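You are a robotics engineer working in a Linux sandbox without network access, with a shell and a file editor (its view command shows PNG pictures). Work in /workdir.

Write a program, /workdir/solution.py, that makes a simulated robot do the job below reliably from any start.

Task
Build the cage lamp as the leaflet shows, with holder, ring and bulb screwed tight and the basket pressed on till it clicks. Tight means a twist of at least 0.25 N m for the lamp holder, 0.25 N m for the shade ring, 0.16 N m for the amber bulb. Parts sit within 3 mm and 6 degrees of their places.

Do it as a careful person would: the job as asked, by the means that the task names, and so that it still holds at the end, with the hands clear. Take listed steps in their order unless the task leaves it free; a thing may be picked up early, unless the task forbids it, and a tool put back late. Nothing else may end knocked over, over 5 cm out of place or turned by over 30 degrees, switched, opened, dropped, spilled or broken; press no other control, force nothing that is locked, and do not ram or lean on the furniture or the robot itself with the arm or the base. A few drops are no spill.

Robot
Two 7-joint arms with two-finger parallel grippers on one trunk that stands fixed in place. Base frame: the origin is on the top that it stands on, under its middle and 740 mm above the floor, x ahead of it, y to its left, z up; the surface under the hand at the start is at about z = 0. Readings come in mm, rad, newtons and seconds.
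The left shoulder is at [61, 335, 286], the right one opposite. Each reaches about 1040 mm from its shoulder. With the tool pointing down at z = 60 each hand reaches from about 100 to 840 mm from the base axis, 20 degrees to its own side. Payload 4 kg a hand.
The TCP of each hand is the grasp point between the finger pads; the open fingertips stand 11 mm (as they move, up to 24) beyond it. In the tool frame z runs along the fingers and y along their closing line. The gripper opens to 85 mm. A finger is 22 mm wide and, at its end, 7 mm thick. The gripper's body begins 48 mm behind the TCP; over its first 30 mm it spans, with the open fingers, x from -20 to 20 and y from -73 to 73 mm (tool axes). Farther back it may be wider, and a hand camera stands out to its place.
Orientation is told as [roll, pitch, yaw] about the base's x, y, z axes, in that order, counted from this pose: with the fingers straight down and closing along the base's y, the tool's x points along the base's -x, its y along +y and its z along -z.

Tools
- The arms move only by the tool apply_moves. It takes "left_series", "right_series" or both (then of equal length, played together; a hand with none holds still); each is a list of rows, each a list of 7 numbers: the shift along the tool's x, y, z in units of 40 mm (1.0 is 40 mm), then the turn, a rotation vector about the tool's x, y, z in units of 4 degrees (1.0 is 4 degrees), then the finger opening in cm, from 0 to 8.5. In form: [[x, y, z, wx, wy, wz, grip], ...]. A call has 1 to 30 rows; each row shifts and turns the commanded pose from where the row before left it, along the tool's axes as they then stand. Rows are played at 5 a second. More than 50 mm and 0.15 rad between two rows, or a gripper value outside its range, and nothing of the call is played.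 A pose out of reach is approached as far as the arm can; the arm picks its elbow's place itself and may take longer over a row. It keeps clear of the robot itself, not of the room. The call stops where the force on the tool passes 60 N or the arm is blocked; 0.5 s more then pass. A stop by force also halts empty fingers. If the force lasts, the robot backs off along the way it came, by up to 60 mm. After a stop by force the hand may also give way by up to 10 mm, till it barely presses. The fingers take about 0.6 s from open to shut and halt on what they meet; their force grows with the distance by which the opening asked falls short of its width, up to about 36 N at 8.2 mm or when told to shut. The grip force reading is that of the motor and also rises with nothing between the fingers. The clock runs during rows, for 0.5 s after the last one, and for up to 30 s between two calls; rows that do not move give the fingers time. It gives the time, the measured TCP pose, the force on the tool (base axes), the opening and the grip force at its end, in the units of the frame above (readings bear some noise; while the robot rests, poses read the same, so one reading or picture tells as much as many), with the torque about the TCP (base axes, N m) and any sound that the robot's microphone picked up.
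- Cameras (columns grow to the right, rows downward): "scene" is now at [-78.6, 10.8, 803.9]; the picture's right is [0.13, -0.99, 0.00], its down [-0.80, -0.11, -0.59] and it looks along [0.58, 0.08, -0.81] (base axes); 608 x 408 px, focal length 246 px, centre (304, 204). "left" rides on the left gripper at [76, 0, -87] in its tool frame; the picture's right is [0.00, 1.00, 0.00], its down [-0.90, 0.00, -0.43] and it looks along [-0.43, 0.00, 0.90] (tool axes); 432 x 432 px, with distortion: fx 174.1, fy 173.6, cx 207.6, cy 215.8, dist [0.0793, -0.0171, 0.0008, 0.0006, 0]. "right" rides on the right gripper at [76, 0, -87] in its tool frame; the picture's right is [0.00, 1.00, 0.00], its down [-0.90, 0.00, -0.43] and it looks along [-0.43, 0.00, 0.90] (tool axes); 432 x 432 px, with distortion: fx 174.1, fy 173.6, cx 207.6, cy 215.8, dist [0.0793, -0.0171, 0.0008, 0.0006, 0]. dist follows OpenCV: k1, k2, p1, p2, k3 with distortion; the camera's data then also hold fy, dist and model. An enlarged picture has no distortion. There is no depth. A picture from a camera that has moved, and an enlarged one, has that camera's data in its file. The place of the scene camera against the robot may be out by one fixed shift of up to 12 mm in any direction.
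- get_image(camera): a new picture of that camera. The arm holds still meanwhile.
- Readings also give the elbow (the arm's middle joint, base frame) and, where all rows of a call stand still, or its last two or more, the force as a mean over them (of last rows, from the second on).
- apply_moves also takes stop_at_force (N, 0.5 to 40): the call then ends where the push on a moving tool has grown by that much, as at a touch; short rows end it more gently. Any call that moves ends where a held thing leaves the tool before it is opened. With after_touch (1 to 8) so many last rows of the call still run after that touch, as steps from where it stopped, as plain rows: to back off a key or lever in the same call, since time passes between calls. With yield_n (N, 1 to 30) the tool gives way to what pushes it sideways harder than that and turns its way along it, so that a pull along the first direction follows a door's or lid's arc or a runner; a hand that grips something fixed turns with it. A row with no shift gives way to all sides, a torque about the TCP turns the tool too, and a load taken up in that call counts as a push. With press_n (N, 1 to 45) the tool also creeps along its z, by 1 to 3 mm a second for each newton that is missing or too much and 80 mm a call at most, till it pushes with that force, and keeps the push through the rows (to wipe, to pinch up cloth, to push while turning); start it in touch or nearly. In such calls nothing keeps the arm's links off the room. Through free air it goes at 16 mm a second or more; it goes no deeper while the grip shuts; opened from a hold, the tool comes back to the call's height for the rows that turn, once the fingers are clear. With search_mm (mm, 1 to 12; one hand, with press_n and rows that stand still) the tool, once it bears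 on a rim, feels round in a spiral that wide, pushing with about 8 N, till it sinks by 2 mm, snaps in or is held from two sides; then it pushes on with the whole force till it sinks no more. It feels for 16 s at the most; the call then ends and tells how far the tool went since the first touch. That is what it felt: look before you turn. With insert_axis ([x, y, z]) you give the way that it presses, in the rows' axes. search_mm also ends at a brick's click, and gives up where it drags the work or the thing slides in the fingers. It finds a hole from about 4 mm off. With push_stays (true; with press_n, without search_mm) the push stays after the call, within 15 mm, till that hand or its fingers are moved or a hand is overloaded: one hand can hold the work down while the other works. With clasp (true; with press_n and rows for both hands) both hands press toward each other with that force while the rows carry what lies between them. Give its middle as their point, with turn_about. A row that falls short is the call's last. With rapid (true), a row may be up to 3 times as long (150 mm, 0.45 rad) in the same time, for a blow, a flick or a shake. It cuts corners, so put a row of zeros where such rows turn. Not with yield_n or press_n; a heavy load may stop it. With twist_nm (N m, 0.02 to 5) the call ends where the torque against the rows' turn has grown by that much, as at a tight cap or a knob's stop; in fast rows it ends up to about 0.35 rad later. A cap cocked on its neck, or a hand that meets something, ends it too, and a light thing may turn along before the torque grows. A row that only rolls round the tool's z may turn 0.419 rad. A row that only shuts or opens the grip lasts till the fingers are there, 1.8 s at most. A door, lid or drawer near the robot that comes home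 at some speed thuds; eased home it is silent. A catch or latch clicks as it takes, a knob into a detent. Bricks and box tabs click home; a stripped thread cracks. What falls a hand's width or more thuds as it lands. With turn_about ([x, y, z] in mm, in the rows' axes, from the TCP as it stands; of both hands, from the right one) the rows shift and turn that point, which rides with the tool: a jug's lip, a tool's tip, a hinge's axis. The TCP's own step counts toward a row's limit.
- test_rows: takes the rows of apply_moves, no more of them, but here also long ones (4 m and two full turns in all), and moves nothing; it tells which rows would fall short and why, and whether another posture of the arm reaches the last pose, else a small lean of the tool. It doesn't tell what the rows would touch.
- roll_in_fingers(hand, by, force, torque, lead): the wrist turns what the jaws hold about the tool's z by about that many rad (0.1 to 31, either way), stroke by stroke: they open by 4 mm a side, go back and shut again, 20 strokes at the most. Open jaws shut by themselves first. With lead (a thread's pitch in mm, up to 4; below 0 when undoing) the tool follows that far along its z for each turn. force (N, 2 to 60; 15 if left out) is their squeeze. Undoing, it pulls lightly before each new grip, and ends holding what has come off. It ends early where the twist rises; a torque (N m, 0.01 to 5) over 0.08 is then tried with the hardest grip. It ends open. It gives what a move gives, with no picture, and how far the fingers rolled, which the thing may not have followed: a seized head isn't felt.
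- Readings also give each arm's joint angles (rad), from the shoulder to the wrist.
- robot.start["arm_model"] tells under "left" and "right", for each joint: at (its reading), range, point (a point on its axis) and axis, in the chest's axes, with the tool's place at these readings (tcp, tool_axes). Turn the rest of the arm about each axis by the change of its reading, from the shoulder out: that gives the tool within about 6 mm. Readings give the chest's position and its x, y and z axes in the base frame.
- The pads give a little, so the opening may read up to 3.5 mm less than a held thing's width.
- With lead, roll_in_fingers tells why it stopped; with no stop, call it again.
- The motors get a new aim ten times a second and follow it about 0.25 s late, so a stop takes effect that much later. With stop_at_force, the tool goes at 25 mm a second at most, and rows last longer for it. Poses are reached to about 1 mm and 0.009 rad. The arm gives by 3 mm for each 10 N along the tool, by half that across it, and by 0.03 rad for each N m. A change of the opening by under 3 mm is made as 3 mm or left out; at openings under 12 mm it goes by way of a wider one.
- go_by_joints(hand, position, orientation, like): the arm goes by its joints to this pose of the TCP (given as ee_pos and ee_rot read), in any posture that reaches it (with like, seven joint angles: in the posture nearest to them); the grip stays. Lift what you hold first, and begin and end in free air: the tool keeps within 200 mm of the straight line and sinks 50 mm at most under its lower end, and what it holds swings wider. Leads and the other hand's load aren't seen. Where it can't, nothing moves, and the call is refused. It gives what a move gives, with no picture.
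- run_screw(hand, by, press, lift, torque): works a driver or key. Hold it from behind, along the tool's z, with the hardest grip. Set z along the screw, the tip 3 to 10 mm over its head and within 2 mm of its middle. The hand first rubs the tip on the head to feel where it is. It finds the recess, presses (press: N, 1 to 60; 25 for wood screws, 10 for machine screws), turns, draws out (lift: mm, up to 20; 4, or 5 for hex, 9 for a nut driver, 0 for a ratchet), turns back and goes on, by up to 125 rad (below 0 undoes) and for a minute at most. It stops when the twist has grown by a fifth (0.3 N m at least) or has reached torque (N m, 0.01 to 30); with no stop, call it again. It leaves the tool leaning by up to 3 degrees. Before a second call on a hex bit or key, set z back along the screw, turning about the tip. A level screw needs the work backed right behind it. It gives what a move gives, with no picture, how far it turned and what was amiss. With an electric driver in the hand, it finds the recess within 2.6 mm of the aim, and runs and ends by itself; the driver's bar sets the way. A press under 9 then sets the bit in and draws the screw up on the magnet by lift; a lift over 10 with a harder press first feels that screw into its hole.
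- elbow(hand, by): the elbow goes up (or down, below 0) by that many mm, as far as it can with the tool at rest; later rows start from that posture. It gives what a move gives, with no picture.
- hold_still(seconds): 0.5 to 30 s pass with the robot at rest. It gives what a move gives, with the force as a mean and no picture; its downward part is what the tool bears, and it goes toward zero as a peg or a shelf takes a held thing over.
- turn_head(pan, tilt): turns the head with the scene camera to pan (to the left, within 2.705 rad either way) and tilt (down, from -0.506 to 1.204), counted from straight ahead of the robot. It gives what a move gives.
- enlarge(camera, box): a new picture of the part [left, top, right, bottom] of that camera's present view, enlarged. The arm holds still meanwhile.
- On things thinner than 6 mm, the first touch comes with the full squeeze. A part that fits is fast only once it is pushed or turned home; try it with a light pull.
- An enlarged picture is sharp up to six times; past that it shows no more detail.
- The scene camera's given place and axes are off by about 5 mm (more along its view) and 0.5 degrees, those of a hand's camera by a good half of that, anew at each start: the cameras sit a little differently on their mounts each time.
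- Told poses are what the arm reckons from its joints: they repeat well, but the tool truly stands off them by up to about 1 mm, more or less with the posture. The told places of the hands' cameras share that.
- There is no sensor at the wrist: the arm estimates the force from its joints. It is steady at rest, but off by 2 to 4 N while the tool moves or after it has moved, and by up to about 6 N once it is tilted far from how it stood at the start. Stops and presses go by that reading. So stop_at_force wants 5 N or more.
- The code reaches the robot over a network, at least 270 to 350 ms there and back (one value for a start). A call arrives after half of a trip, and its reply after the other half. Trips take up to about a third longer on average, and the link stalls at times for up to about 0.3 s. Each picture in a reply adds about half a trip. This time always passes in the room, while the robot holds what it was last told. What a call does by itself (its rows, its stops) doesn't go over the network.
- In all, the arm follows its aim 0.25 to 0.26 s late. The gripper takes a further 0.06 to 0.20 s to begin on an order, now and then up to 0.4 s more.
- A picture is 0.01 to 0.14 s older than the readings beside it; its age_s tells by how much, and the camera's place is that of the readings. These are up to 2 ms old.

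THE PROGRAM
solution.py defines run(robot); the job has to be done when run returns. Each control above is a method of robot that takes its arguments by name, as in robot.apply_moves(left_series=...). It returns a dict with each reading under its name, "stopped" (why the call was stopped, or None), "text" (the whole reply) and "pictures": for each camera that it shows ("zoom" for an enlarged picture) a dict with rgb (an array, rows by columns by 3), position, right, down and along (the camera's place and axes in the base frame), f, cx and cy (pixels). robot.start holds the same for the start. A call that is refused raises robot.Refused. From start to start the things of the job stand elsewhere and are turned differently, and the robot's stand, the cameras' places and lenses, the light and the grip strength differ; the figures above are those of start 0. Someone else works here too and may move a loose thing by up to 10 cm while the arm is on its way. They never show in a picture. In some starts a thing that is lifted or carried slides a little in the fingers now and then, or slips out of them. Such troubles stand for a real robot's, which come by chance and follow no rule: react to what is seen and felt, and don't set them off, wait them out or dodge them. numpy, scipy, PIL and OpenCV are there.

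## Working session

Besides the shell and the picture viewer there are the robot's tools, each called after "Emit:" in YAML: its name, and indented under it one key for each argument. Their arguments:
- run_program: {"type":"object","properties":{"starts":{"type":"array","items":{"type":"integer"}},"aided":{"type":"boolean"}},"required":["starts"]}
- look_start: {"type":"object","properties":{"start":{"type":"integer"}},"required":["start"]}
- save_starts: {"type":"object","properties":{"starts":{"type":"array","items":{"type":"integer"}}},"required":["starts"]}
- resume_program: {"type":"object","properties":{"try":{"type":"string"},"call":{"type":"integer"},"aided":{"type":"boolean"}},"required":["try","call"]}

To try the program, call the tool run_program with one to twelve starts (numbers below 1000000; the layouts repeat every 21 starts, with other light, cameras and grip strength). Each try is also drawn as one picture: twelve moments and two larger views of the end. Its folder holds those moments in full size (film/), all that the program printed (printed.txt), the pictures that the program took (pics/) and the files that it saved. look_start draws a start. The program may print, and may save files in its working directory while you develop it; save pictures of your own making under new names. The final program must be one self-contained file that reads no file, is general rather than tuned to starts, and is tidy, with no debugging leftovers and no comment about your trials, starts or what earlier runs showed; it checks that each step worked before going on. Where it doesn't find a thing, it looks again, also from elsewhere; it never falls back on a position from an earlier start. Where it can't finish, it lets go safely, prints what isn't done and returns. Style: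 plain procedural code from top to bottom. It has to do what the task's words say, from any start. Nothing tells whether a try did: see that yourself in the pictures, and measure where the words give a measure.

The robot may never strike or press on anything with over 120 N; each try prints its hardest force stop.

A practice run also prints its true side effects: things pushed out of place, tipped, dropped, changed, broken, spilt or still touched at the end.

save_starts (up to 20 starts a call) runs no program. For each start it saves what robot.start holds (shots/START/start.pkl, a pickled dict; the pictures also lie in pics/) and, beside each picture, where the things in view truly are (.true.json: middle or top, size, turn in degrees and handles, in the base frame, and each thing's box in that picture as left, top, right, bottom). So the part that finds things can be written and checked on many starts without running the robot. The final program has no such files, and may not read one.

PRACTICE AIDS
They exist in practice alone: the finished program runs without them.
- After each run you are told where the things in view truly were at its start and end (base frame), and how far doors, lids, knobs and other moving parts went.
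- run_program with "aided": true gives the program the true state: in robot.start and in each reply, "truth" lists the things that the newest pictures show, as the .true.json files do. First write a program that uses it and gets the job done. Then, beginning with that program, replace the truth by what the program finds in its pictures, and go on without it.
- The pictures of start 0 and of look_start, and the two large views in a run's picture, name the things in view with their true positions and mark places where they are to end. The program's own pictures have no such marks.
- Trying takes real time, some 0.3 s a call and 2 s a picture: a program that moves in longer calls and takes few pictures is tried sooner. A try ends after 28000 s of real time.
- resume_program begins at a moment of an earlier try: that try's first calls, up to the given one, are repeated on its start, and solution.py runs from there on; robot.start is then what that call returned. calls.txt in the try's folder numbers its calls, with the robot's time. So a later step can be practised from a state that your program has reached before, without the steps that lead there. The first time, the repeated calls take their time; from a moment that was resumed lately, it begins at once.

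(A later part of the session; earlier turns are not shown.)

```bash
cd /workdir && cat dev/p2.py
```

```text
# ---------------------------------------------------------------- pictures

def make_view(camera, raw):
    """A picture with its camera's pose, set right by what is known of the camera's mount."""
    told = (np.array(raw["position"], float),
            Rot.from_matrix(np.array([raw["right"], raw["down"], raw["along"]], float).T).as_matrix())
    return dict(camera=camera, rgb=raw["rgb"], f=raw["f"], centre=np.array([raw["cx"], raw["cy"]]) - 0.5, told=told,
                eye=compose(told, W["mount"][camera]), clear=np.ones(raw["rgb"].shape[:2], np.uint8))


def project(view, points):
    v = local(view["eye"], np.asarray(points, float))
    return v[..., :2] / np.maximum(v[..., 2:], 1.0) * view["f"] + view["centre"]


def sample(image, pixels):
    pixels = np.clip(pixels, -9, 9999).astype(np.float32)
    flat = pixels.reshape(len(pixels), -1, 2)
    values = cv2.remap(image, flat[..., 0], flat[..., 1], cv2.INTER_LINEAR)
    return values.reshape(pixels.shape[:-1] + image.shape[2:])


def colours(rgb, floor=4):
    """Lightness, warmth and greenness of each pixel; the floor quiets the grain of dark ones."""
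    r, g, b = np.moveaxis(np.log(cv2.GaussianBlur(rgb.astype(np.float32), (0, 0), 0.7) + floor), 2, 0)
    return np.dstack([(r + g + b) / 3, r - b, g - (r + b) / 2])


def table_colour(view):
    """The camera's own rendering of the wooden top, against which all colours are judged."""
    pixels = project(view, grid(np.array([380.0, 0, 0]), 400, 8))
    return np.median(sample(colours(view["rgb"]), pixels)[sample(view["clear"], pixels) > 0], 0)


def ramp(value, none, full):
    return np.clip((value - none) / (full - none), 0, 1)


def prepare(view, close=False):
    """Add how much each pixel looks like each material, and the smoothed colours in which edges are sought.

    A close picture has the hand's shadow in it but few mixed pixels, so hue counts for more there, and white is what
    is paler than the ground at the picture's border.
    """
    light, warm, green = np.moveaxis(colours(view["rgb"]) - W["table"][view["camera"]], 2, 0)
    black = ramp(light, -0.2, -0.55) * ramp(warm, 0.3, 0.1) * ramp(warm, -0.65, -0.45)
    white = ramp(warm, -0.07, -0.13) * ramp(light, -0.6, -0.3)
    brass = ramp(warm, 0.24, 0.36) * ramp(green, -0.06, 0.0)
    amber = ramp(green + 0.04 * light - 0.04 * warm, 0.022, 0.04) * ramp(warm, -0.1, -0.04)
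    wood = ramp(warm + 2 * green, 0.06, 0.14) * ramp(light, -0.5, -0.3)
    if close:
        black = np.maximum(ramp(light, -0.1, -0.5) * ramp(warm, 0, -0.1), ramp(light, -0.6, -1.1) * ramp(warm, 0.4, 0.25))
        ground = (view["clear"] > 0) & (light > -0.7)
        ground[60:-60, 60:-60] = False
        pale = np.clip(np.percentile(warm[ground], 25), -0.12, -0.02) if ground.any() else -0.02
        white = ramp(warm, pale, pale - 0.06) * ramp(light, -1.3, -0.8)
        amber = np.maximum(amber, 0.6 * brass)
    view["looks"] = np.array([black, white, brass, amber, wood], np.float32)
    view["smooth"] = cv2.GaussianBlur(colours(view["rgb"], 12) * np.float32([1, 1.5, 3]), (0, 0), 0.6)
    return view


def hand_view(hand, point=None, half=0.0):
    """A picture by a hand's camera: all of its view, or the part within half mm of a point."""
    box = [0, 0, 432, 432]
    if point is not None:
        lens = W["lens"][hand]
        v = local(compose(tool(hand), lens["pose"]), point)
        slope = v[:2] / max(v[2], 1.0)
        square = slope @ slope
        radial = 1 + lens["dist"][0] * min(square, 3) + lens["dist"][1] * min(square, 3) ** 2
        side = int(np.clip(half * lens["f"] / max(v[2], 1.0) * np.sqrt(1 + square), 36, 216))
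        x, y = np.clip(slope * radial * lens["f"] + lens["centre"], side, 432 - side).astype(int)
        box = [int(x - side), int(y - side), int(x + side), int(y + side)]
    view = make_view(hand, call("enlarge", camera=hand, box=box)["pictures"]["zoom"])
    for block in hand_blocks(opening(hand))[:9]:
        hide(view, place(tool(hand), block))
    if hand not in W["table"]:
        W["table"][hand] = table_colour(view)
    return prepare(view, point is not None)


def hide(view, points):
    """Mark the part of a picture that a convex thing covers."""
    hull = cv2.convexHull(np.round(np.clip(project(view, points), -9000, 9000)).astype(np.int32))
    cv2.fillConvexPoly(view["clear"], hull, 0)


def scene_view():
    """The whole work place from the head, pieced together from enlarged pictures."""
    view = make_view("scene", call("get_image", camera="scene")["pictures"]["scene"])
    W["table"].setdefault("scene", table_colour(view))
    size = np.array(view["rgb"].shape[1::-1])
    pixels = project(view, grid(np.array([480.0, 0, 30]), 540, 20))
    low, high = np.clip(pixels.min(0), 0, size), np.clip(pixels.max(0), 0, size)
    tile = size * min(1.0, ((high - low) / size).max() / 2.8)
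    scale = size[0] / tile[0]
    canvas = cv2.resize(view["rgb"], None, fx=scale, fy=scale, interpolation=cv2.INTER_LINEAR)
    f, centre = view["f"] * scale, (view["centre"] + 0.5) * scale - 0.5
    counts = np.ceil((high - low) / tile * 1.03).astype(int)
    for top in np.linspace(low[1], high[1] - tile[1], counts[1]):
        for left in np.linspace(low[0], high[0] - tile[0], counts[0]):
            box = [int(max(v, 0)) for v in (left, top, left + tile[0], top + tile[1])]
            piece = make_view("scene", call("enlarge", camera="scene", box=box)["pictures"]["zoom"])
            ratio = f / piece["f"]
            cv2.warpAffine(piece["rgb"], np.c_[np.eye(2) * ratio, centre - piece["centre"] * ratio],
                           canvas.shape[1::-1], canvas, borderMode=cv2.BORDER_TRANSPARENT)
    view.update(rgb=canvas, f=f, centre=centre, clear=np.ones(canvas.shape[:2], np.uint8))
    return prepare(view)


# ---------------------------------------------------------------- finding things by their colours

def sheet(corner, across, up, material):
    """Template of a rectangle: points inside its border, and points just outside."""
    points = []
    for inset in (5, 25, -5, -14):
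        u, v = inset / np.linalg.norm(across), inset / np.linalg.norm(up)
        frame = np.array([(u, v), (1 - u, v), (1 - u, 1 - v), (u, 1 - v), (u, v)])
        points.append(along(corner + frame @ np.array([across, up], float), 16))
    inside = np.vstack(points[:2])
    return inside, np.full(len(inside), material), np.vstack(points[2:])


def template(name, eye):
    """Points on a thing with their materials, and points just beside it, as seen from an eye in its frame."""
    if kind(name) == "board":
        return sheet((-120, -160, BOARD_TOP), (240, 0, 0), (0, 320, 0), WOOD)
    if name == "leaflet":
        sheets = sheet((-210, -97, 2), (420, 0, 0), (0, 152, 263), WHITE), sheet((-210, -97, 2), (420, 0, 0),
                                                                                 (0, 194, 0), WHITE)
        return [np.concatenate(both) for both in zip(*sheets)]
    shape = W["shapes"][kind(name)]
    size, sight = shape["size"], unit(shape["middle"] - eye)
    screen = Rot.align_vectors([sight], [UP])[0].as_matrix()
    spots = shape["middle"] + grid(np.zeros(3), size * 1.15 + 6, min(size / 8, 3.7)) @ screen.T
    rays = spots[:, None] + unit(spots - eye)[:, None] * np.arange(-size - 6, size + 6, 1.3)[:, None]
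    skin = lookup(shape["skin"], rays)
    gap = skin.min(1)
    on, beside = gap < -0.4, (gap > 2.5) & (gap < 7.5)
    inside = rays[on, (skin[on] < -0.4).argmax(1)]
    return inside, lookup(shape["paint"], inside).round().astype(int) - 1, rays[beside, skin[beside].argmin(1)]


def match(view, pattern, axes, origins, most=150):
    """For each origin, how well a template agrees with the picture, from -1 to 1."""
    inside, materials, outside = pattern
    chance = np.random.default_rng(0)
    some = chance.permutation(len(inside))[:most]
    inside, materials, outside = inside[some], materials[some], chance.permutation(outside)[:most]
    shifts = local(view["eye"], origins).astype(np.float32)
    v = shifts[:, None] + (np.vstack([inside, outside]) @ axes.T @ view["eye"][1]).astype(np.float32)
    pixels = v[..., :2] / np.maximum(v[..., 2:], 1) * np.float32(view["f"]) + (view["centre"] + 0.5).astype(np.float32)
    x, y = pixels[..., 0].astype(np.int32), pixels[..., 1].astype(np.int32)
    height, width = view["clear"].shape
    seen = (x >= 0) & (x < width) & (y >= 0) & (y < height)
    index = np.where(seen, y * width + x, 0)
    seen &= view["clear"].ravel()[index] > 0
    looks, count = view["looks"].reshape(5, -1), len(inside)
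    good = (looks[materials, index[:, :count]] * seen[:, :count]).sum(1)
    bad = (np.max([looks[m][index[:, count:]] for m in set(materials)], 0) * seen[:, count:]).sum(1)
    return (good / np.maximum(seen[:, :count].sum(1), 0.6 * count)
            - bad / np.maximum(seen[:, count:].sum(1), 0.3 * len(outside)))


def rests(name):
    """The poses in which a thing may lie with its middle over the origin; the leaflet and boards face the robot."""
    if kind(name) in ("board", "leaflet"):
        return [(np.zeros(3), about_z(a)) for a in np.radians(np.arange(6, 180, 6))]
    poses = []
    for lean in FLAT_RESTS[name] + LEANING_RESTS.get(name, ()):
        for bearing in range(0, 360, 15 if lean > 30 else 60) if lean % 180 else (0,):
            axes = about_z(np.radians(bearing)) @ turn([0, np.radians(lean), 0])
            origin = -axes @ W["shapes"][name]["middle"]
            origin[2] = 0 if name == "lamp" else BOARD_TOP / 2 - lowest(name, (np.zeros(3), axes))
            poses.append((origin, axes))
    return poses


def tumbles(name):
    """The poses in which a part may have come to lie on other things, with its middle at the origin."""
    frames = [about_z(np.radians(bearing)) @ turn([0, np.radians(lean), 0]) for lean in range(0, 181, 20)
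              for bearing in range(0, 360, 30 if lean % 180 else 360)]
    return [(-axes @ W["shapes"][name]["middle"], axes) for axes in frames]


def oddness(name, pose):
    """How much better than a usual pose this one has to match before it is believed."""
    if name == "bulb" or tilt(pose) < 0.1:
        return 0.0
    return 0.12 if tilt(pose) > (1.0 if name == "cup" else 2.5) and name != "stem" else 0.02


def scores(view, name, poses, spots, most=150):
    """The match of each of the poses, shifted to each of the spots."""
    mean = spots.mean(0)
    return np.array([match(view, template(name, local((origin + mean, axes), view["eye"][0])), axes, origin + spots,
                           most) for origin, axes in poses])


def rim_points(name, pose, loops=None):
    """Points on the circles of a turned thing."""
    corners = W["shapes"][kind(name)]["corners"] if loops is None else loops
    a = np.radians(np.arange(0, 360, 20))
    return place(pose, np.vstack([np.c_[r * np.cos(a), r * np.sin(a), z + 0 * a] for r, z in corners]))


def without_others(view, names):
    """The picture with the other known things marked, so that none of them is taken for these."""
    view = dict(view, clear=view["clear"].copy())
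    for other, pose in W["poses"].items():
        if other == "leaflet" and other not in names:
            half, side = BLOCKS[other]
            hide(view, place(pose, [(x * 1.06, y * 1.1, z) for x in (-half, half) for y, z in side]))
        if other not in names and kind(other) in W["shapes"] and kind(other) != "peg":
            for loop in W["shapes"][kind(other)]["loops"]:
                if loop[:, 0].max() < 60:
                    hide(view, rim_points(other, pose, loop))
    return view


def search(view, name, centre, reach, count=3, heights=()):
    """The best places for a thing within reach of a point; for each, its poses there as (match, pose), best first.

    It is sought on the top and the boards, or, with heights for its middle, lying anyhow on other things.
    """
    pitch, apart = (5, 28) if kind(name) in W["shapes"] else (12, 96)
    spots = grid(centre * [1, 1, 0], reach, pitch)
    spots = spots[spots[:, 0] > NEAREST]
    if len(heights):
        view, poses = without_others(view, (name, "lamp")), tumbles(name)
        spots = np.vstack([spots + UP * height for height in heights])
        spots = spots[gaps(spots, [name]) < W["shapes"][name]["size"]]
    else:
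        view, poses = without_others(view, (name,)), rests(name)
        for other in ("lamp", "leaflet"):
            if other in W["poses"] and other != name:
                spots = spots[distance(other, W["poses"][other], spots + 10 * UP) > -8]
    if not len(spots):
        return []
    inside, materials, _ = template(name, local((poses[0][0] + spots.mean(0), poses[0][1]), view["eye"][0]))
    hint = match(view, (inside, materials, inside[:1] + UP * 5000), poses[0][1], poses[0][0] + spots, 40)
    spots = spots[np.argsort(-hint)[:6000 if len(poses) < 30 else 3000]]
    rough = scores(view, name, poses, spots, 40).max(0)
    places = []
    for _ in range(count):
        spot = spots[rough.argmax()]
        rough[np.linalg.norm(spots - spot, axis=1) < apart] = -2
        near = grid(spot, pitch * 2, pitch / 3)
        fine = scores(view, name, poses, near)
        found = [(row.max() - oddness(name, (origin, axes)), (origin + near[row.argmax()], axes))
                 for row, (origin, axes) in zip(fine, poses)]
        places.append(sorted(found, key=lambda f: -f[0]))
    return sorted(places, key=lambda found: -found[0][0])


def nudge(view, name, pose, reach):
    """The best match within reach of a pose, and the pose there."""
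    turns = (0,) if kind(name) in W["shapes"] else np.radians(np.arange(-4, 4.5))
    poses = [(pose[0], about_z(a) @ pose[1]) for a in turns]
    shifts = grid(np.zeros(3), reach, reach / 8)
    table = scores(view, name, poses, shifts, 300) - 0.03 * (np.linalg.norm(shifts, axis=1) / reach) ** 2
    i, j = np.unravel_index(table.argmax(), table.shape)
    return table[i, j], (poses[i][0] + shifts[j], poses[i][1])


# ---------------------------------------------------------------- measuring things by their edges

def outline(shape, eye, pitch):
    """The visible edges of a turned shape from an eye in its frame: points, directions across the edge, and the
    materials that are seen before and behind it in that direction (-1 for the background)."""
    radial, bearing = np.hypot(*eye[:2]) + 1e-6, np.arctan2(eye[1], eye[0])
    rows = []
    for loop in shape["loops"]:
        runs = np.roll(loop, -1, 0) - loop
        normals = unit(runs[:, ::-1] * [1, -1])
        for i, (r, z) in enumerate(loop):
            if r > 0:
                a = np.linspace(0, 2 * np.pi, max(12, int(2 * np.pi * r / pitch)), endpoint=False)
                before, after = [n[0] * (radial * np.cos(a - bearing) - r) + n[1] * (eye[2] - z) > 0
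                                 for n in (normals[i - 1], normals[i])]
                a = a[(before != after) | (before & (normals[i - 1] @ normals[i] < 0.6))]
                rows.append(np.c_[a, np.tile([r, z, 0, 1, 0], (len(a), 1))])
            count = int(np.linalg.norm(runs[i]) / pitch + 0.5)
            if normals[i, 0] > 0.05 and count:
                cosine = (r - normals[i, 1] * (eye[2] - z) / normals[i, 0]) / radial
                spots = loop[i] + (np.arange(count)[:, None] + 0.5) / count * runs[i]
                for side in (1, -1) if abs(cosine) < 1 else ():
                    rows.append(np.c_[np.full(count, bearing + side * np.arccos(cosine)), spots,
                                      np.tile([runs[i, 0], 0, runs[i, 1]], (count, 1))])
    rows = np.vstack(rows)
    spin = turn(np.outer(rows[:, 0], UP))
    points = np.einsum("nij,nj->ni", spin, np.c_[rows[:, 1], 0 * rows[:, 1], rows[:, 2]])
    tangents = np.einsum("nij,nj->ni", spin, unit(rows[:, 3:]))
    steps = np.r_[np.arange(0.6, 12, 0.6), np.arange(12, 2 * shape["size"] + 12, 1.2)]
    free = lookup(shape["skin"], points[:, None] + unit(eye - points)[:, None] * steps[:, None]).min(1) > -0.2
    points, tangents = points[free], tangents[free]
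    across = unit(np.cross(points - eye, tangents))
    sides = []
    for beside in (points - 0.7 * across, points + 0.7 * across):
        rays = beside[:, None] + unit(beside - eye)[:, None] * np.r_[-steps[20::-1], 0, steps][:, None]
        inside = lookup(shape["skin"], rays) <= 0
        hits = rays[np.arange(len(rays)), inside.argmax(1)]
        sides.append(np.where(inside.any(1), lookup(shape["paint"], hits).round().astype(int) - 1, -1))
    return points, across, np.array(sides).T


def find_edges(view, pixels, normals, sides, span):
    """For each pixel within span along each normal: where an edge lies there, and how well it suits the materials."""
    steps = np.arange(-span - 4, span + 5)
    lines = pixels[:, None] + normals[:, None] * steps[:, None]
    profile = np.mean([sample(view["smooth"], lines + k * (normals[:, ::-1] * [1, -1])[:, None])
                       for k in (-1.5, 0, 1.5)], 0)
    slopes = (profile[:, 2:] - profile[:, :-2]) / 2
    left, mid, right = [np.linalg.norm(slopes[:, k:k + 2 * span + 1], axis=2) for k in (2, 3, 4)]
    sharp = np.minimum(mid, np.linalg.norm(slopes[:, 3:-3] - (slopes[:, :-6] + slopes[:, 6:]) / 2, axis=2))
    sure = (mid >= left) * (mid > right) * (sample(view["clear"], lines)[:, 4:-4] > 0)
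    sure = sure * sharp ** 2 / (sharp ** 2 + np.where(sides[:, :1] == sides[:, 1:], 0.03, 0.05) ** 2)
    looks, rows = np.array([sample(look, lines) for look in view["looks"]]), np.arange(len(pixels))
    for own, other, part in ((sides[:, 0], sides[:, 1], np.s_[1:-7]), (sides[:, 1], sides[:, 0], np.s_[7:-1])):
        sure *= np.where(own[:, None] < 0, 1 - 0.5 * looks[other, rows], 0.3 + 0.7 * looks[own, rows])[:, part]
    return steps[4:-4] + np.clip(0.5 * (left - right) / np.minimum(left - 2 * mid + right, -1e-6), -0.5, 0.5), sure


def fit(view, name, pose, spread, frame=np.eye(3), reach=5.0):
    """Bring a thing's outline onto the picture's edges; returns the share of it that lies on edges, and the pose.

    spread says how far it may shift along and turn about the frame's axes; edges are sought within reach mm.
    """
    shape, spread = W["shapes"][name], np.maximum(spread, 1e-5)
    scale = view["f"] / np.linalg.norm(middle(name, pose) - view["eye"][0])
    inner = cv2.erode(view["clear"], np.ones((9, 9), np.uint8), borderValue=0)
    total, share, fine = np.zeros(6), 0.0, max(1.2, 0.35 * scale)
    for span, count in ((int(reach * scale) + 4, 80), (int(scale) + 5, 20), (4, 1)):
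        points, across, sides = outline(shape, local(pose, view["eye"][0]), max(shape["size"] / 22, 4 / scale))
        seen = sample(inner, project(view, place(pose, points))) > 0 if len(points) else np.zeros(0, bool)
        if seen.sum() < 20:
            return 0.0, pose
        points, across, sides = place(pose, points[seen]), across[seen] @ pose[1].T, sides[seen]
        pixels, pivot, rows = project(view, points), middle(name, pose), np.arange(len(points))
        normals = unit((across @ view["eye"][1])[:, :2])
        where, sure = find_edges(view, pixels, normals, sides, span)
        worth = np.where(sides[:, 0] == sides[:, 1], 0.4, 1.0)
        moves = [axis + 0 * points for axis in frame.T] + [np.cross(axis, points - pivot) for axis in frame.T]
        slopes = np.array([((project(view, points + 0.001 * m) - pixels) * normals).sum(1) * 1000 for m in moves]).T
        steps = np.random.default_rng(0).normal(size=(count, 6)) * np.minimum(spread, 0.2 * span / (slopes.std(0) + 1e-6))
        steps[0], ticks = 0, np.arange(-span, span + 1)
        for width in np.geomspace(max(span / 6, fine), fine, 3):
            nearest = (sure[:, None] * np.exp(-0.5 * ((ticks[:, None] - ticks) / width) ** 2)).argmax(2)
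            for _ in range(3):
                shifts = steps @ slopes.T
                picks = nearest[rows, np.clip(shifts.round().astype(int) + span, 0, 2 * span)]
                offsets = where[rows, picks]
                near = np.exp(-0.5 * ((offsets - shifts) / width) ** 2)
                weighed = slopes.T * (worth * sure[rows, picks] * near / 3)[:, None]
                steps = np.linalg.solve(weighed @ slopes + np.diag(spread ** -2.0),
                                        weighed @ offsets[..., None] - (total / spread ** 2)[:, None])[..., 0]
        shares = (np.sqrt(sure[rows, picks]) * near) @ worth / worth.sum()
        best = np.argmax(shares - 0.006 * (((total + steps) / spread) ** 2).sum(1))
        share, step, total = shares[best], steps[best], total + steps[best]
        spin = turn(frame @ step[3:])
        pose = pivot + frame @ step[:3] + spin @ (pose[0] - pivot), spin @ pose[1]
    return share, pose


def lightness_around(view, pose, points):
    """The lightness at points of a thing as they are turned about its axis by each whole degree, and where it is seen."""
    pixels = project(view, place(pose, points @ turn(np.outer(np.radians(np.arange(360)), UP)).transpose(0, 2, 1)))
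    return np.exp(sample(view["smooth"], pixels)[..., 0]), sample(view["clear"], pixels) > 0


def with_spokes(view, name, pose):
    """The pose turned about its axis so that x points along a spoke."""
    light, seen = lightness_around(view, pose, np.insert(along(SPOKES[name], 3), 1, 0, axis=1))
    light = ((light - np.median(light[seen] if seen.any() else light)) * seen).mean(1).reshape(6, -1).mean(0)
    light = sum(np.roll(light, k) * (3 - abs(k)) for k in range(-2, 3))
    return pose[0], pose[1] @ about_z(np.radians(light.argmin()))


def with_screws(view, pose):
    """The lamp's pose turned so that x points to one of the two bright screws on its base; None if neither is seen."""
    spots, view = grid(np.zeros(3), 8, 1.0), dict(view, clear=view["clear"].copy())
    radii = np.linalg.norm(spots, axis=1)
    for loop in W["shapes"]["lamp"]["loops"]:
        if loop[:, 0].max() < 50:
            hide(view, rim_points("lamp", pose, loop))
    light, seen = lightness_around(view, pose, spots + [38.5, 0, 42.5])
    head, around = np.log(light[:, radii < 3.5]).mean(1), np.log(np.percentile(light[:, radii > 6], 85, axis=1))
    contrast = (np.maximum(head - around, 0) * seen[:, radii < 5].all(1)).reshape(2, -1).sum(0)
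    near = contrast.argmax() + np.arange(-8, 9)
    if contrast.max() < 0.25:
        return None
    angle = np.average(near, weights=np.maximum(contrast[near % 180] - contrast.max() / 2, 0))
    return pose[0], pose[1] @ about_z(np.radians((angle + 90) % 180 - 90))


def levelled(pose):
    """The same pose of a turned thing, with its y level."""
    axis = pose[1][:, 2]
    return pose[0], about_z(np.arctan2(axis[1], axis[0])) @ turn([0, tilt(pose), 0])


def measure(view, name, guess, aloft):
    """The quality and pose of a loose part that a close picture shows near a guessed pose, on the top or aloft."""
    centre, results, tried = middle(name, guess), [], []
    places = search(view, name, centre, 12, 1, centre[2] + np.array([-15, 0, 15]) if aloft else ())
    for _, pose in [(0, guess)] + (places[0] if places else []):
        if len(results) < 8 and all(pose[1][:, 2] @ axis < 0.96 for axis in tried[1:]):
            tried.append(pose[1][:, 2])
            share, pose = fit(view, name, pose, [5, 5, 10 if aloft else 5, 0.2, 0.2, 0], reach=7)
            colour = scores(view, name, [pose], np.zeros((1, 3)))[0, 0]
            results.append((share + 0.5 * colour - oddness(name, pose), pose))
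    quality, pose = max(results, key=lambda result: result[0] + 0.05 * (result is results[0]))
    if name in ("stem", "ring") and tilt(pose) > np.pi / 2:
        pose = flipped(name, pose)
    best = 0.9 * fit(view, name, pose, np.zeros(6), reach=0)[0]
    for start in [resting(view, name, pose, lean, level) for lean in np.radians(FLAT_RESTS[name])
                  for level in (0, BOARD_TOP) if abs(lean - tilt(pose)) < 0.35 and lowest(name, pose) < 20]:
        share, rests_so = fit(view, name, start, [3, 3, 0, 0, 0, 0.05], reach=3)
        if share > best:
            best, pose = share, rests_so
    pose = levelled(pose) if tilt(pose) > 1e-3 else (pose[0], np.eye(3))
    return quality, with_spokes(view, name, pose) if name in SPOKES else pose


def flipped(name, pose):
    """The pose of a part that is alike at both ends, taken from its other end."""
    return place(pose, 2 * W["shapes"][name]["middle"]), pose[1] * [1, -1, -1]


def resting(view, name, pose, lean, level):
    """The pose in which a part that rests on a level with this lean looks most as it does in the given one."""
    axes = about_z(np.arctan2(pose[1][1, 2], pose[1][0, 2])) @ turn([0, lean, 0])
    eye, centre, rise = view["eye"][0], middle(name, pose), axes @ W["shapes"][name]["middle"]
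    height = level + rise[2] - lowest(name, (np.zeros(3), axes))
    return eye + (centre - eye) * (height - eye[2]) / (centre[2] - eye[2]) - rise, axes
```

```bash
cd /workdir && cat dev/p3.py
```

```text
# ---------------------------------------------------------------- planning

def chain(hand, q):
    """For each posture: the joints' places and axes, and the tool's place and axes."""
    arm, q = W["arm"][hand], np.atleast_2d(q)
    R, t = np.tile(np.eye(3), (len(q), 1, 1)), np.tile(arm["chest"], (len(q), 1))
    points, axes = np.zeros((2, len(q), 7, 3))
    for j in range(7):
        points[:, j], axes[:, j] = R @ arm["point"][j] + t, R @ arm["axis"][j]
        R = R @ turn(np.outer(q[:, j] - arm["at"][j], arm["axis"][j]))
        t = points[:, j] - R @ arm["point"][j]
    return points, axes, R @ arm["tcp"] + t, R @ arm["tool_axes"].T


def postures(hand, positions, frames, like=(0, 0.6, 0, 1.4, 0, 1.2, 0)):
    """Postures for tool poses, elbow up unless they are to be like another, and by how many mm each of them misses."""
    low, high = W["arm"][hand]["range"].T + np.array([[0.1, 0.1, 0.1, 0.2, 0.1, 0.06, 0.0]]) * [[1], [-0.4]]
    q = np.zeros((len(positions), 7)) + like
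    for _ in range(30):
        points, axes, p, R = chain(hand, q)
        error = np.hstack([(positions - p) / 300, frames[:, :, 2] - R[:, :, 2]])
        slopes = np.concatenate([np.cross(axes, p[:, None] - points) / 300, np.cross(axes, R[:, None, :, 2])], 2)
        slopes[:, 6] = 0
        miss = np.linalg.norm(error, axis=1, keepdims=True)
        damped = slopes.transpose(0, 2, 1) @ slopes + 2e-3 * np.eye(6)
        step = slopes @ np.linalg.solve(damped, (error * np.minimum(1, 0.4 / (miss + 1e-9)))[..., None])
        q = np.clip(q + step[..., 0], low, high)
    x, wanted = R[:, :, 0], frames[:, :, 0]
    q[:, 6] = np.arctan2((np.cross(x, wanted) * axes[:, 6]).sum(1), (x * wanted).sum(1))
    return q, 300 * miss[:, 0]


def hand_points(width):
    """Points on the hand's surface in the tool frame, closest together at the fingertips."""
    points = []
    for i, block in enumerate(hand_blocks(width)):
        pitch = (6, 9, 14, 22)[i % 4] if i < 8 else 28
        shares = [np.linspace(0, 1, int(np.ceil(np.linalg.norm(block[k] - block[0]) / pitch)) + 1) for k in (4, 2, 1)]
        cube = np.stack(np.meshgrid(*shares), -1).reshape(-1, 3)
        cube = cube[(cube % 1 == 0).any(1)]
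        points.append(np.einsum("na,nb,nc,abcd->nd", *[np.c_[1 - s, s] for s in cube.T], block.reshape(2, 2, 2, 3)))
    return np.vstack(points)


def gaps(points, skip=(), floor_bonus=0.0):
    """How far points are from the top and from all things, 40 mm at the most.

    The top and the boards count as floor_bonus lower, for fingertips that are meant to come close to them.
    """
    flat = points.reshape(-1, 3)
    gap = np.minimum(flat[:, 2] + floor_bonus, 40)
    for name, pose in W["poses"].items():
        if name not in skip:
            size = W["shapes"][kind(name)]["size"] + 40 if kind(name) not in BLOCKS else 400
            top = {"board": 50, "leaflet": 320}.get(kind(name), middle(name, pose)[2] + min(size, 170))
            near = np.flatnonzero(flat[:, 2] < top)
            near = near[np.abs(flat[near, :2] - middle(name, pose)[:2]).max(1) < size]
            raised = flat[near] + UP * (floor_bonus if kind(name) == "board" else 0)
            gap[near] = np.minimum(gap[near], distance(name, pose, raised))
    return gap.reshape(points.shape[:-1])


def hand_gaps(positions, frames, points, skip=(), floor_bonus=0.0):
    """For each tool pose, the least gap of the points that ride with the tool."""
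    return np.concatenate([np.zeros(0)] + [
        gaps(positions[i:i + 300, None] + points @ frames[i:i + 300].transpose(0, 2, 1), skip, floor_bonus).min(1)
        for i in range(0, len(positions), 300)])


def arm_points(hand, q):
    """Points along the middle of the upper arm, forearm and hand."""
    points, _, p, R = chain(hand, q)
    corners = np.stack([points[:, 1], points[:, 3], points[:, 5], p - 60 * R[:, :, 2]], 1)
    shares = np.linspace(0.15, 1, 6)[:, None, None, None]
    return (corners[:, :-1] * (1 - shares) + corners[:, 1:] * shares).transpose(1, 2, 0, 3).reshape(len(p), -1, 3)


def arm_gaps(hand, q):
    """For each posture, how far the arm stays from the things, the parked arm, the head's post and its own shoulder."""
    own = arm_points(hand, q)
    other = arm_points(HANDS[hand == "left"], W["parked"][HANDS[hand == "left"]])[0]
    apart = np.linalg.norm(own[:, :, None] - other, axis=3).min((1, 2)) - 170
    post = np.linalg.norm(own[:, :, :2] + [30, 0], axis=2).min(1) - 170
    shoulder = np.linalg.norm(own[:, 11:, :2] - W["arm"][hand]["point"][1, :2], axis=2).min(1) - 135
    things = np.min([gaps(own[:, :12] + 48 * side).min(1) for side in np.r_[np.eye(3), -np.eye(3)]], 0) - 10
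    return np.min([apart, post, shoulder, things], 0)


def holds(name, width, spot, depths):
    """The ways to hold a part by a grip: the hand's lean from its axis in degrees, a cost, and its pose in the hand."""
    ways, (y, z) = [], spot
    for lean in range(0, 136, 15):
        for side in (1, -1) if lean else (1,):
            axes = turn([0, side * np.radians(lean), 0]) * [1, -1, -1]
            for offset in {y, -y}:
                for rank, depth in enumerate(depths):
                    held = UP * (finger_reach(width) - depth) - axes @ [0, offset, z], axes
                    if distance(name, held, hand_points(width + 8)).min() > 1.5:
                        ways.append((lean, rank + (0.5 if side < 0 else 0), held))
    return ways


def turns(name, pose):
    """A pose turned about its own axis in all the ways that come to the same."""
    poses = [(pose[0], pose[1] @ about_z(a)) for a in np.radians(np.arange(0, 360, 60 if name in SPOKES else 15))]
    return poses + [flipped(name, p) for p in poses if name in ("stem", "ring") and tilt(pose) > 0.6]


def rate(hands, name, width, helds, targets, lift=60.0):
    """Rate having the part at each target, held in each way by each hand, with fingers that open there.

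    Returns (cost, hand, index of the way, tool pose, opening) for those that the arm reaches freely, cheapest first.
    """
    pairs = [(i, compose(target, inverse(held))) for i, held in enumerate(helds) for target in targets]
    pairs = [pair for pair in pairs if pair[1][1][2, 2] < 0.1]
    if not pairs:
        return []
    ways, p, R = (np.array(column) for column in zip(*[(i, *pose) for i, pose in pairs]))
    keep = hand_gaps(p, R, hand_points(width), [name]) > 0.7
    ways, p, R = ways[keep], p[keep], R[keep]
    room, openings = np.full(len(p), -1.0), np.zeros(len(p))
    for play in (5, 10):
        points = hand_points(width + 2 * play)
        gap = np.min([hand_gaps(p + shift, R, points, [name], 6) for shift in (0, -30 * R[:, :, 2], 30 * UP)], 0)
        gap = np.minimum(gap, play * 0.9) * (hand_gaps(p, R, points, [name]) > 0.5)
        openings[gap > room], room = width + 2 * play, np.maximum(gap, room)
    keep = room > 1
    keep[keep] = hand_gaps(p[keep] - BACK * R[keep, :, 2], R[keep], hand_points(width + 20), [name]) > 8
    ways, p, R, room, openings = ways[keep], p[keep], R[keep], room[keep], openings[keep]
    rated = []
    for hand in hands if len(p) else ():
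        q, miss = postures(hand, np.vstack([p, p - BACK * R[:, :, 2], p + lift * UP]), np.vstack([R, R, R]))
        good = ((miss < 1) & (np.abs(q[:, 6]) < 2.85) & (arm_gaps(hand, q) > 0)).reshape(3, -1).all(0)
        q = q.reshape(3, -1, 7)
        good &= np.ptp(q, axis=0).max(1) < 0.9
        cost = (6 / room + 0.3 * np.abs(q[1] - joints(hand)).max(1) + 1.5 * (1 + R[:, 2, 2]) + 6 * R[:, 2, 1] ** 2
                + 3 * ramp(q[:, :, 3].min(0), 0.7, 0.2) + 3 * ramp(np.abs(q[:, :, 5]).max(0), 1.75, 2.05)
                + 2 * ramp(np.abs(q[:, :, 5]).min(0), 0.3, 0.0) + ramp(np.abs(q[0, :, 6]), 2.4, 2.85))
        rated += [(cost[i], hand, ways[i], (p[i], R[i]), openings[i]) for i in np.flatnonzero(good)]
    return sorted(rated, key=lambda option: option[0])


def on_lamp(height):
    origin, axes = W["poses"]["lamp"]
    return origin + UP * height, axes


def goal_on_lamp(name, height):
    """The pose that a part is given on the lamp; the spokes of crown and basket are to be in line with the screws."""
    origin, axes = on_lamp(height)
    return origin, axes @ W["spokes"] if name in SPOKES else axes


def lamp_top():
    return W["shapes"]["lamp"]["corners"][:, 1].max()


def clear_height():
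    """The height at which a part's underside passes over the lamp."""
    return max(lamp_top() + 25, CRUISE + 5)


def rate_on_lamp(hands, name, helds):
    rest = STEPS[name][1]
    return rate(hands, name, GRIPS[name][0], helds, turns(name, goal_on_lamp(name, rest)), clear_height() - rest)


def may_go_on(name, width, lean):
    """Whether a part that is held where it is so wide, with this lean in degrees, can be put on the lamp."""
    return width == GRIPS[name][0] and lean <= (92 if name == "bulb" else 5)


def plan_take(name, grip_kind, shunned):
    """The best way to take a part by a grip: one that can put it on, else one that can stand it up, else any.

    Returns the hand, the tool's pose, the opening, the part's width and its pose in the hand; None if there is no way.
    """
    ways, width = holds(name, *grip_kind), grip_kind[0]
    options = rate(HANDS, name, width, [way[2] for way in ways], turns(name, W["poses"][name]))
    if not options:
        return None
    direct = sorted({option[2] for option in options if may_go_on(name, width, ways[option[2]][0])})
    later = {}
    for cost, hand, i, _, _ in rate_on_lamp(HANDS, name, [ways[i][2] for i in direct]):
        later.setdefault((hand, direct[i]), cost)
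    points, totals = hand_points(width), []
    stands = [name != "bulb" and local(held, points)[:, 2].min() > 0.7 for _, _, held in ways]
    for cost, hand, i, pose, _ in options:
        cost += later.get((hand, i), 15 + (ways[i][0] / 25) ** 2 if stands[i] else 35 + ways[i][0] / 40)
        cost += 8 * sum(is_near(old, pose, 15, 0.4) for old in shunned)
        totals.append(cost + ways[i][1] + (0 if hand == W["busy"] else 1.5))
    _, hand, i, pose, wide = options[np.argmin(totals)]
    return hand, pose, wide, width, ways[i][2]


def plan_look(point, away, shunned=()):
    """A hand and a free tool pose from which its camera looks at a point from about that far away."""
    frames = np.array([about_z(a) @ turn([0, lean, 0]) @ about_z(b) @ DOWN_TOOL for lean in (0, 0.35, 0.7)
                       for a in np.radians(np.arange(0, 360, 30 if lean else 360))
                       for b in np.radians(np.arange(0, 360, 45))])
    positions = point - frames @ (CAMERA_AT + unit([-0.25, 0, 1]) * away)
    free = hand_gaps(positions, frames, hand_points(85)) > 30
    stale = np.array([sum(angle_between(frame, old[1]) < 1.3 for old in shunned) for frame in frames])
    best = (np.inf, None, None)
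    for hand in HANDS:
        q, miss = postures(hand, positions, frames)
        cost = 0.3 * np.abs(q - joints(hand)).max(1) + 4 * (1 + frames[:, 2, 2]) + (hand != W["busy"]) + 5 * stale
        cost[~free | (miss > 1) | (np.abs(q[:, 6]) > 2.85) | (arm_gaps(hand, q) < 10)] = np.inf
        if cost.min() < best[0]:
            best = cost.min(), hand, (positions[cost.argmin()], frames[cost.argmin()])
    return best[1:]


def free_spots(hand, name):
    """Level places with room around them, well on the table and in easy reach of the hand."""
    flats = [(pose, BLOCKS[kind(other)]) for other, pose in W["poses"].items() if kind(other) in BLOCKS]
    corners = [place(pose, (x, y, 0))[:2] for pose, (half, side) in flats for x in (-half, half) for y, _ in side[:2]]
    table = cv2.convexHull(np.float32(corners + [(60, 400), (60, -400)]))
    shoulder, size = W["arm"][hand]["point"][1], W["shapes"][name]["size"]
    spots = grid(np.array([450.0, 0, 0]), 500, 20)
    spots = spots[[cv2.pointPolygonTest(table, tuple(spot[:2]), True) > size + 25 for spot in spots]]
    for other, pose in W["poses"].items():
        if kind(other) == "board":
            edge = (np.abs(local(pose, spots)[:, :2]) - [120, 160]).max(1)
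            spots[edge < 0, 2] = BOARD_TOP
            spots = spots[np.abs(edge) > size + 8]
    room = np.min([distance(other, pose, spots + UP * rise) for other, pose in W["poses"].items()
                   for rise in (5, 40, 130) if other != name and kind(other) != "board"], 0) - size
    worth = np.minimum(room, 90) - 0.2 * np.abs(np.linalg.norm((spots - shoulder)[:, :2], axis=1) - 480)
    q, miss = postures(hand, spots + 60 * UP, np.tile(DOWN_TOOL, (len(spots), 1, 1)))
    worth[(room < 20) | (miss > 1) | (arm_gaps(hand, q) < 20) | (q[:, 3] < 0.7)] = -np.inf
    chosen = []
    while len(chosen) < 5 and len(worth) and worth.max() > -np.inf:
        chosen.append(spots[worth.argmax()])
        worth[np.linalg.norm(spots - chosen[-1], axis=1) < 70] = -np.inf
    return chosen


def plan_rest(hand, name, held):
    """The tool's pose and opening with which to set a part down: standing if it can be, else lying."""
    lying = [lean for lean in FLAT_RESTS[name] if 0 < lean < 180]
    for leans in ([0] * (name != "bulb"), lying):
        for spot in free_spots(hand, name):
            targets = []
            for lean in leans:
                for bearing in range(0, 360, 20 if lean else 360):
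                    axes = about_z(np.radians(bearing)) @ turn([0, np.radians(lean), 0])
                    origin = spot - axes @ W["shapes"][name]["middle"] * [1, 1, 0]
                    poses = turns(name, (origin - UP * lowest(name, (np.zeros(3), axes)), axes))
                    targets += poses[::12] if lean else poses
            options = rate([hand], name, W["width"], [held], targets)
            if options:
                return options[0][3:]
    return None


def plan_route(hand, pose):
    """Postures through which the arm gets to a tool pose without meeting anything."""
    start, (goal, miss) = joints(hand), postures(hand, pose[0][None], pose[1][None])
    if miss[0] > 2:
        raise Trouble(f"the {hand} hand does not reach that far")
    points, skip = hand_points(max(opening(hand), 10))[::2], []
    if W["held"]:
        points, skip = np.vstack([points, rim_points(*W["held"])]), [W["held"][0]]
    here, goal = tool(hand), goal[0]
    routes = [[goal]]
    for rise in (0, 40, 90, 150, 220, 320):
        height = max(here[0][2], pose[0][2]) + rise
        vias = postures(hand, np.array([[*end[0][:2], height] for end in (here, pose)]), np.array([here[1], pose[1]]),
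                        [start, goal])[0]
        vias[:, 6] = start[6], goal[6]
        routes += [[vias[0], goal], [vias[1], goal], [*vias, goal]]
    routes += [[*route[:1], np.r_[W["parked"][hand][:6], (start[6] + goal[6]) / 2], *route[1:]] for route in routes[3::3]]
    shortfalls = []
    for route in routes:
        q = along([start] + route, 0.06)
        _, _, p, R = chain(hand, q)
        gap = np.minimum(hand_gaps(p, R, points, skip), arm_gaps(hand, q) + 15)
        midway = np.minimum(*[np.linalg.norm(p[:, :2] - end[:2], axis=1) for end in (p[0], p[-1])]) > 70
        low = (p[:, 2] + (R[:, 2] @ points.T).min(1) < CRUISE)[midway].any()
        shortfalls.append(max(min(15, gap[0] - 1, gap[-1] - 1) - gap.min(), 0) + low + 99 * (gap.min() < 0))
        if shortfalls[-1] == 0:
            break
    if min(shortfalls) > 9:
        raise Trouble(f"the {hand} hand has no free way")
    return routes[np.argmin(shortfalls)]


# ---------------------------------------------------------------- moving

def after_move(hand, reply):
    """Note where a stopped move left the hand, and give up what was being done if the part is gone."""
    if reply["stopped"]:
        W["aim"][hand] = tool(hand)
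    if W["held"] and hand == W["busy"] and abs(opening(hand) - W["width"]) > min(6, 0.7 * W["width"]):
        name, held = W["held"]
        below = place(tool(hand), held[0]) * [1, 1, 0]
        below[2] = lamp_top() if np.linalg.norm(below - on_lamp(0)[0]) < 70 else 0
        W["held"], W["poses"][name], W["last"][name] = None, (below, np.eye(3)), below
        raise Trouble(f"the {name} slipped out of the fingers")
    return reply


def play(hand, poses, widths=None, **options):
    """Lead the tool through poses, one for each row."""
    rows, before = [], W["aim"][hand]
    for pose, width in zip(poses, widths or [W["grip"][hand]] * len(poses)):
        shift, spin = compose(inverse(before), pose)
        rows.append([*map(float, shift / 40), *map(float, Rot.from_matrix(spin).as_rotvec(degrees=True) / 4),
                     float(width) / 10])
        before, W["grip"][hand] = pose, width
    W["aim"][hand] = before
    return after_move(hand, call("apply_moves", **{hand + "_series": rows}, **options))


def line(hand, position, axes=None, speed=100.0, **options):
    """Move the tool straight to a pose, easing in and out unless it is to stop at a touch."""
    start, frame = W["aim"][hand]
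    spin = np.zeros(3) if axes is None else Rot.from_matrix(frame.T @ axes).as_rotvec()
    count = int(np.clip(np.ceil(5 * max(np.linalg.norm(position - start) / speed, np.linalg.norm(spin) / 0.3)), 1, 30))
    shares = np.arange(1, count + 1) / count
    if not options:
        shares = shares ** 2 * (3 - 2 * shares)
    return play(hand, [(start + (position - start) * s, frame @ turn(spin * s)) for s in shares], **options)


def feel(hand, position, force=7.0):
    """Move slowly toward a position; tells whether something was touched on the way."""
    return bool(line(hand, position, speed=25, stop_at_force=force)["stopped"])


def grip(hand, width):
    if width != W["grip"][hand]:
        play(hand, [W["aim"][hand]], [min(width, 85)])


def swing(hand, q, pose=None, splits=3):
    """Go by the joints to a posture, in legs so short that the robot takes the planned way and no other."""
    _, _, path, frames = chain(hand, np.linspace(joints(hand), q, 9))
    pose, reply = pose or (path[-1], frames[-1]), None
    bulge = np.linalg.norm(path - np.linspace(path[0], path[-1], 9), axis=1).max()
    if not splits or (bulge < 170 and path[[0, -1], 2].min() - path[:, 2].min() < 40):
        try:
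            reply = call("go_by_joints", hand=hand, position=pose[0].tolist(), like=q.tolist(),
                         orientation=Rot.from_matrix(pose[1] @ DOWN_TOOL).as_euler("xyz").tolist())
        except Trouble:
            if not splits:
                raise
    if reply is None:
        swing(hand, (joints(hand) + q) / 2, None, splits - 1)
        return swing(hand, q, pose, splits - 1)
    W["aim"][hand] = pose
    if after_move(hand, reply)["stopped"]:
        raise Trouble(f"the {hand} arm was stopped on its way")


def travel(hand, pose):
    """Bring a hand to a pose in free air, with the other one out of the way."""
    if W["busy"] not in (None, hand):
        park()
    W["busy"] = hand
    *vias, goal = plan_route(hand, pose)
    for q in vias:
        swing(hand, q)
    swing(hand, goal, pose)


def go_over_lamp(heights, spin=0.0, hands=HANDS):
    """Bring a hand that reaches all these heights over the lamp to the first, pointing down; returns the hand."""
    frames = np.array([about_z(a) @ DOWN_TOOL for a in np.radians(np.arange(0, 360, 15))])
    for hand in sorted(hands, key=lambda hand: hand != W["busy"]):
        q, miss = postures(hand, np.array([on_lamp(height)[0] for height in heights]), frames[[0] * len(heights)])
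        if miss.max() < 1 and arm_gaps(hand, q).min() > 0:
            rolls = postures(hand, np.tile(on_lamp(heights[0])[0], (len(frames), 1)), frames)[0][:, 6]
            wanted = joints(hand)[6] + spin
            wanted = (wanted + np.pi) % (2 * np.pi) - np.pi if spin else wanted
            travel(hand, (on_lamp(heights[0])[0], frames[np.abs(rolls - np.clip(wanted, -2.6, 2.6)).argmin()]))
            return hand
    raise Trouble("neither hand reaches over the lamp")


def parking_pose(hand):
    return np.array([300.0, 520.0 if hand == "left" else -520.0, 390.0]), about_z(np.pi) @ DOWN_TOOL


def park():
    """Take the working hand up and aside."""
    if W["busy"]:
        travel(W["busy"], parking_pose(W["busy"]))
        W["busy"] = None


def back_off(hand):
    """Draw the hand back along its fingers, and take its pose anew now that nothing pushes it."""
    position, axes = W["aim"][hand]
    line(hand, position - BACK * axes[:, 2], speed=70)
    if np.linalg.norm(tool(hand)[0] - W["aim"][hand][0]) > 2:
        W["aim"][hand] = tool(hand)
```

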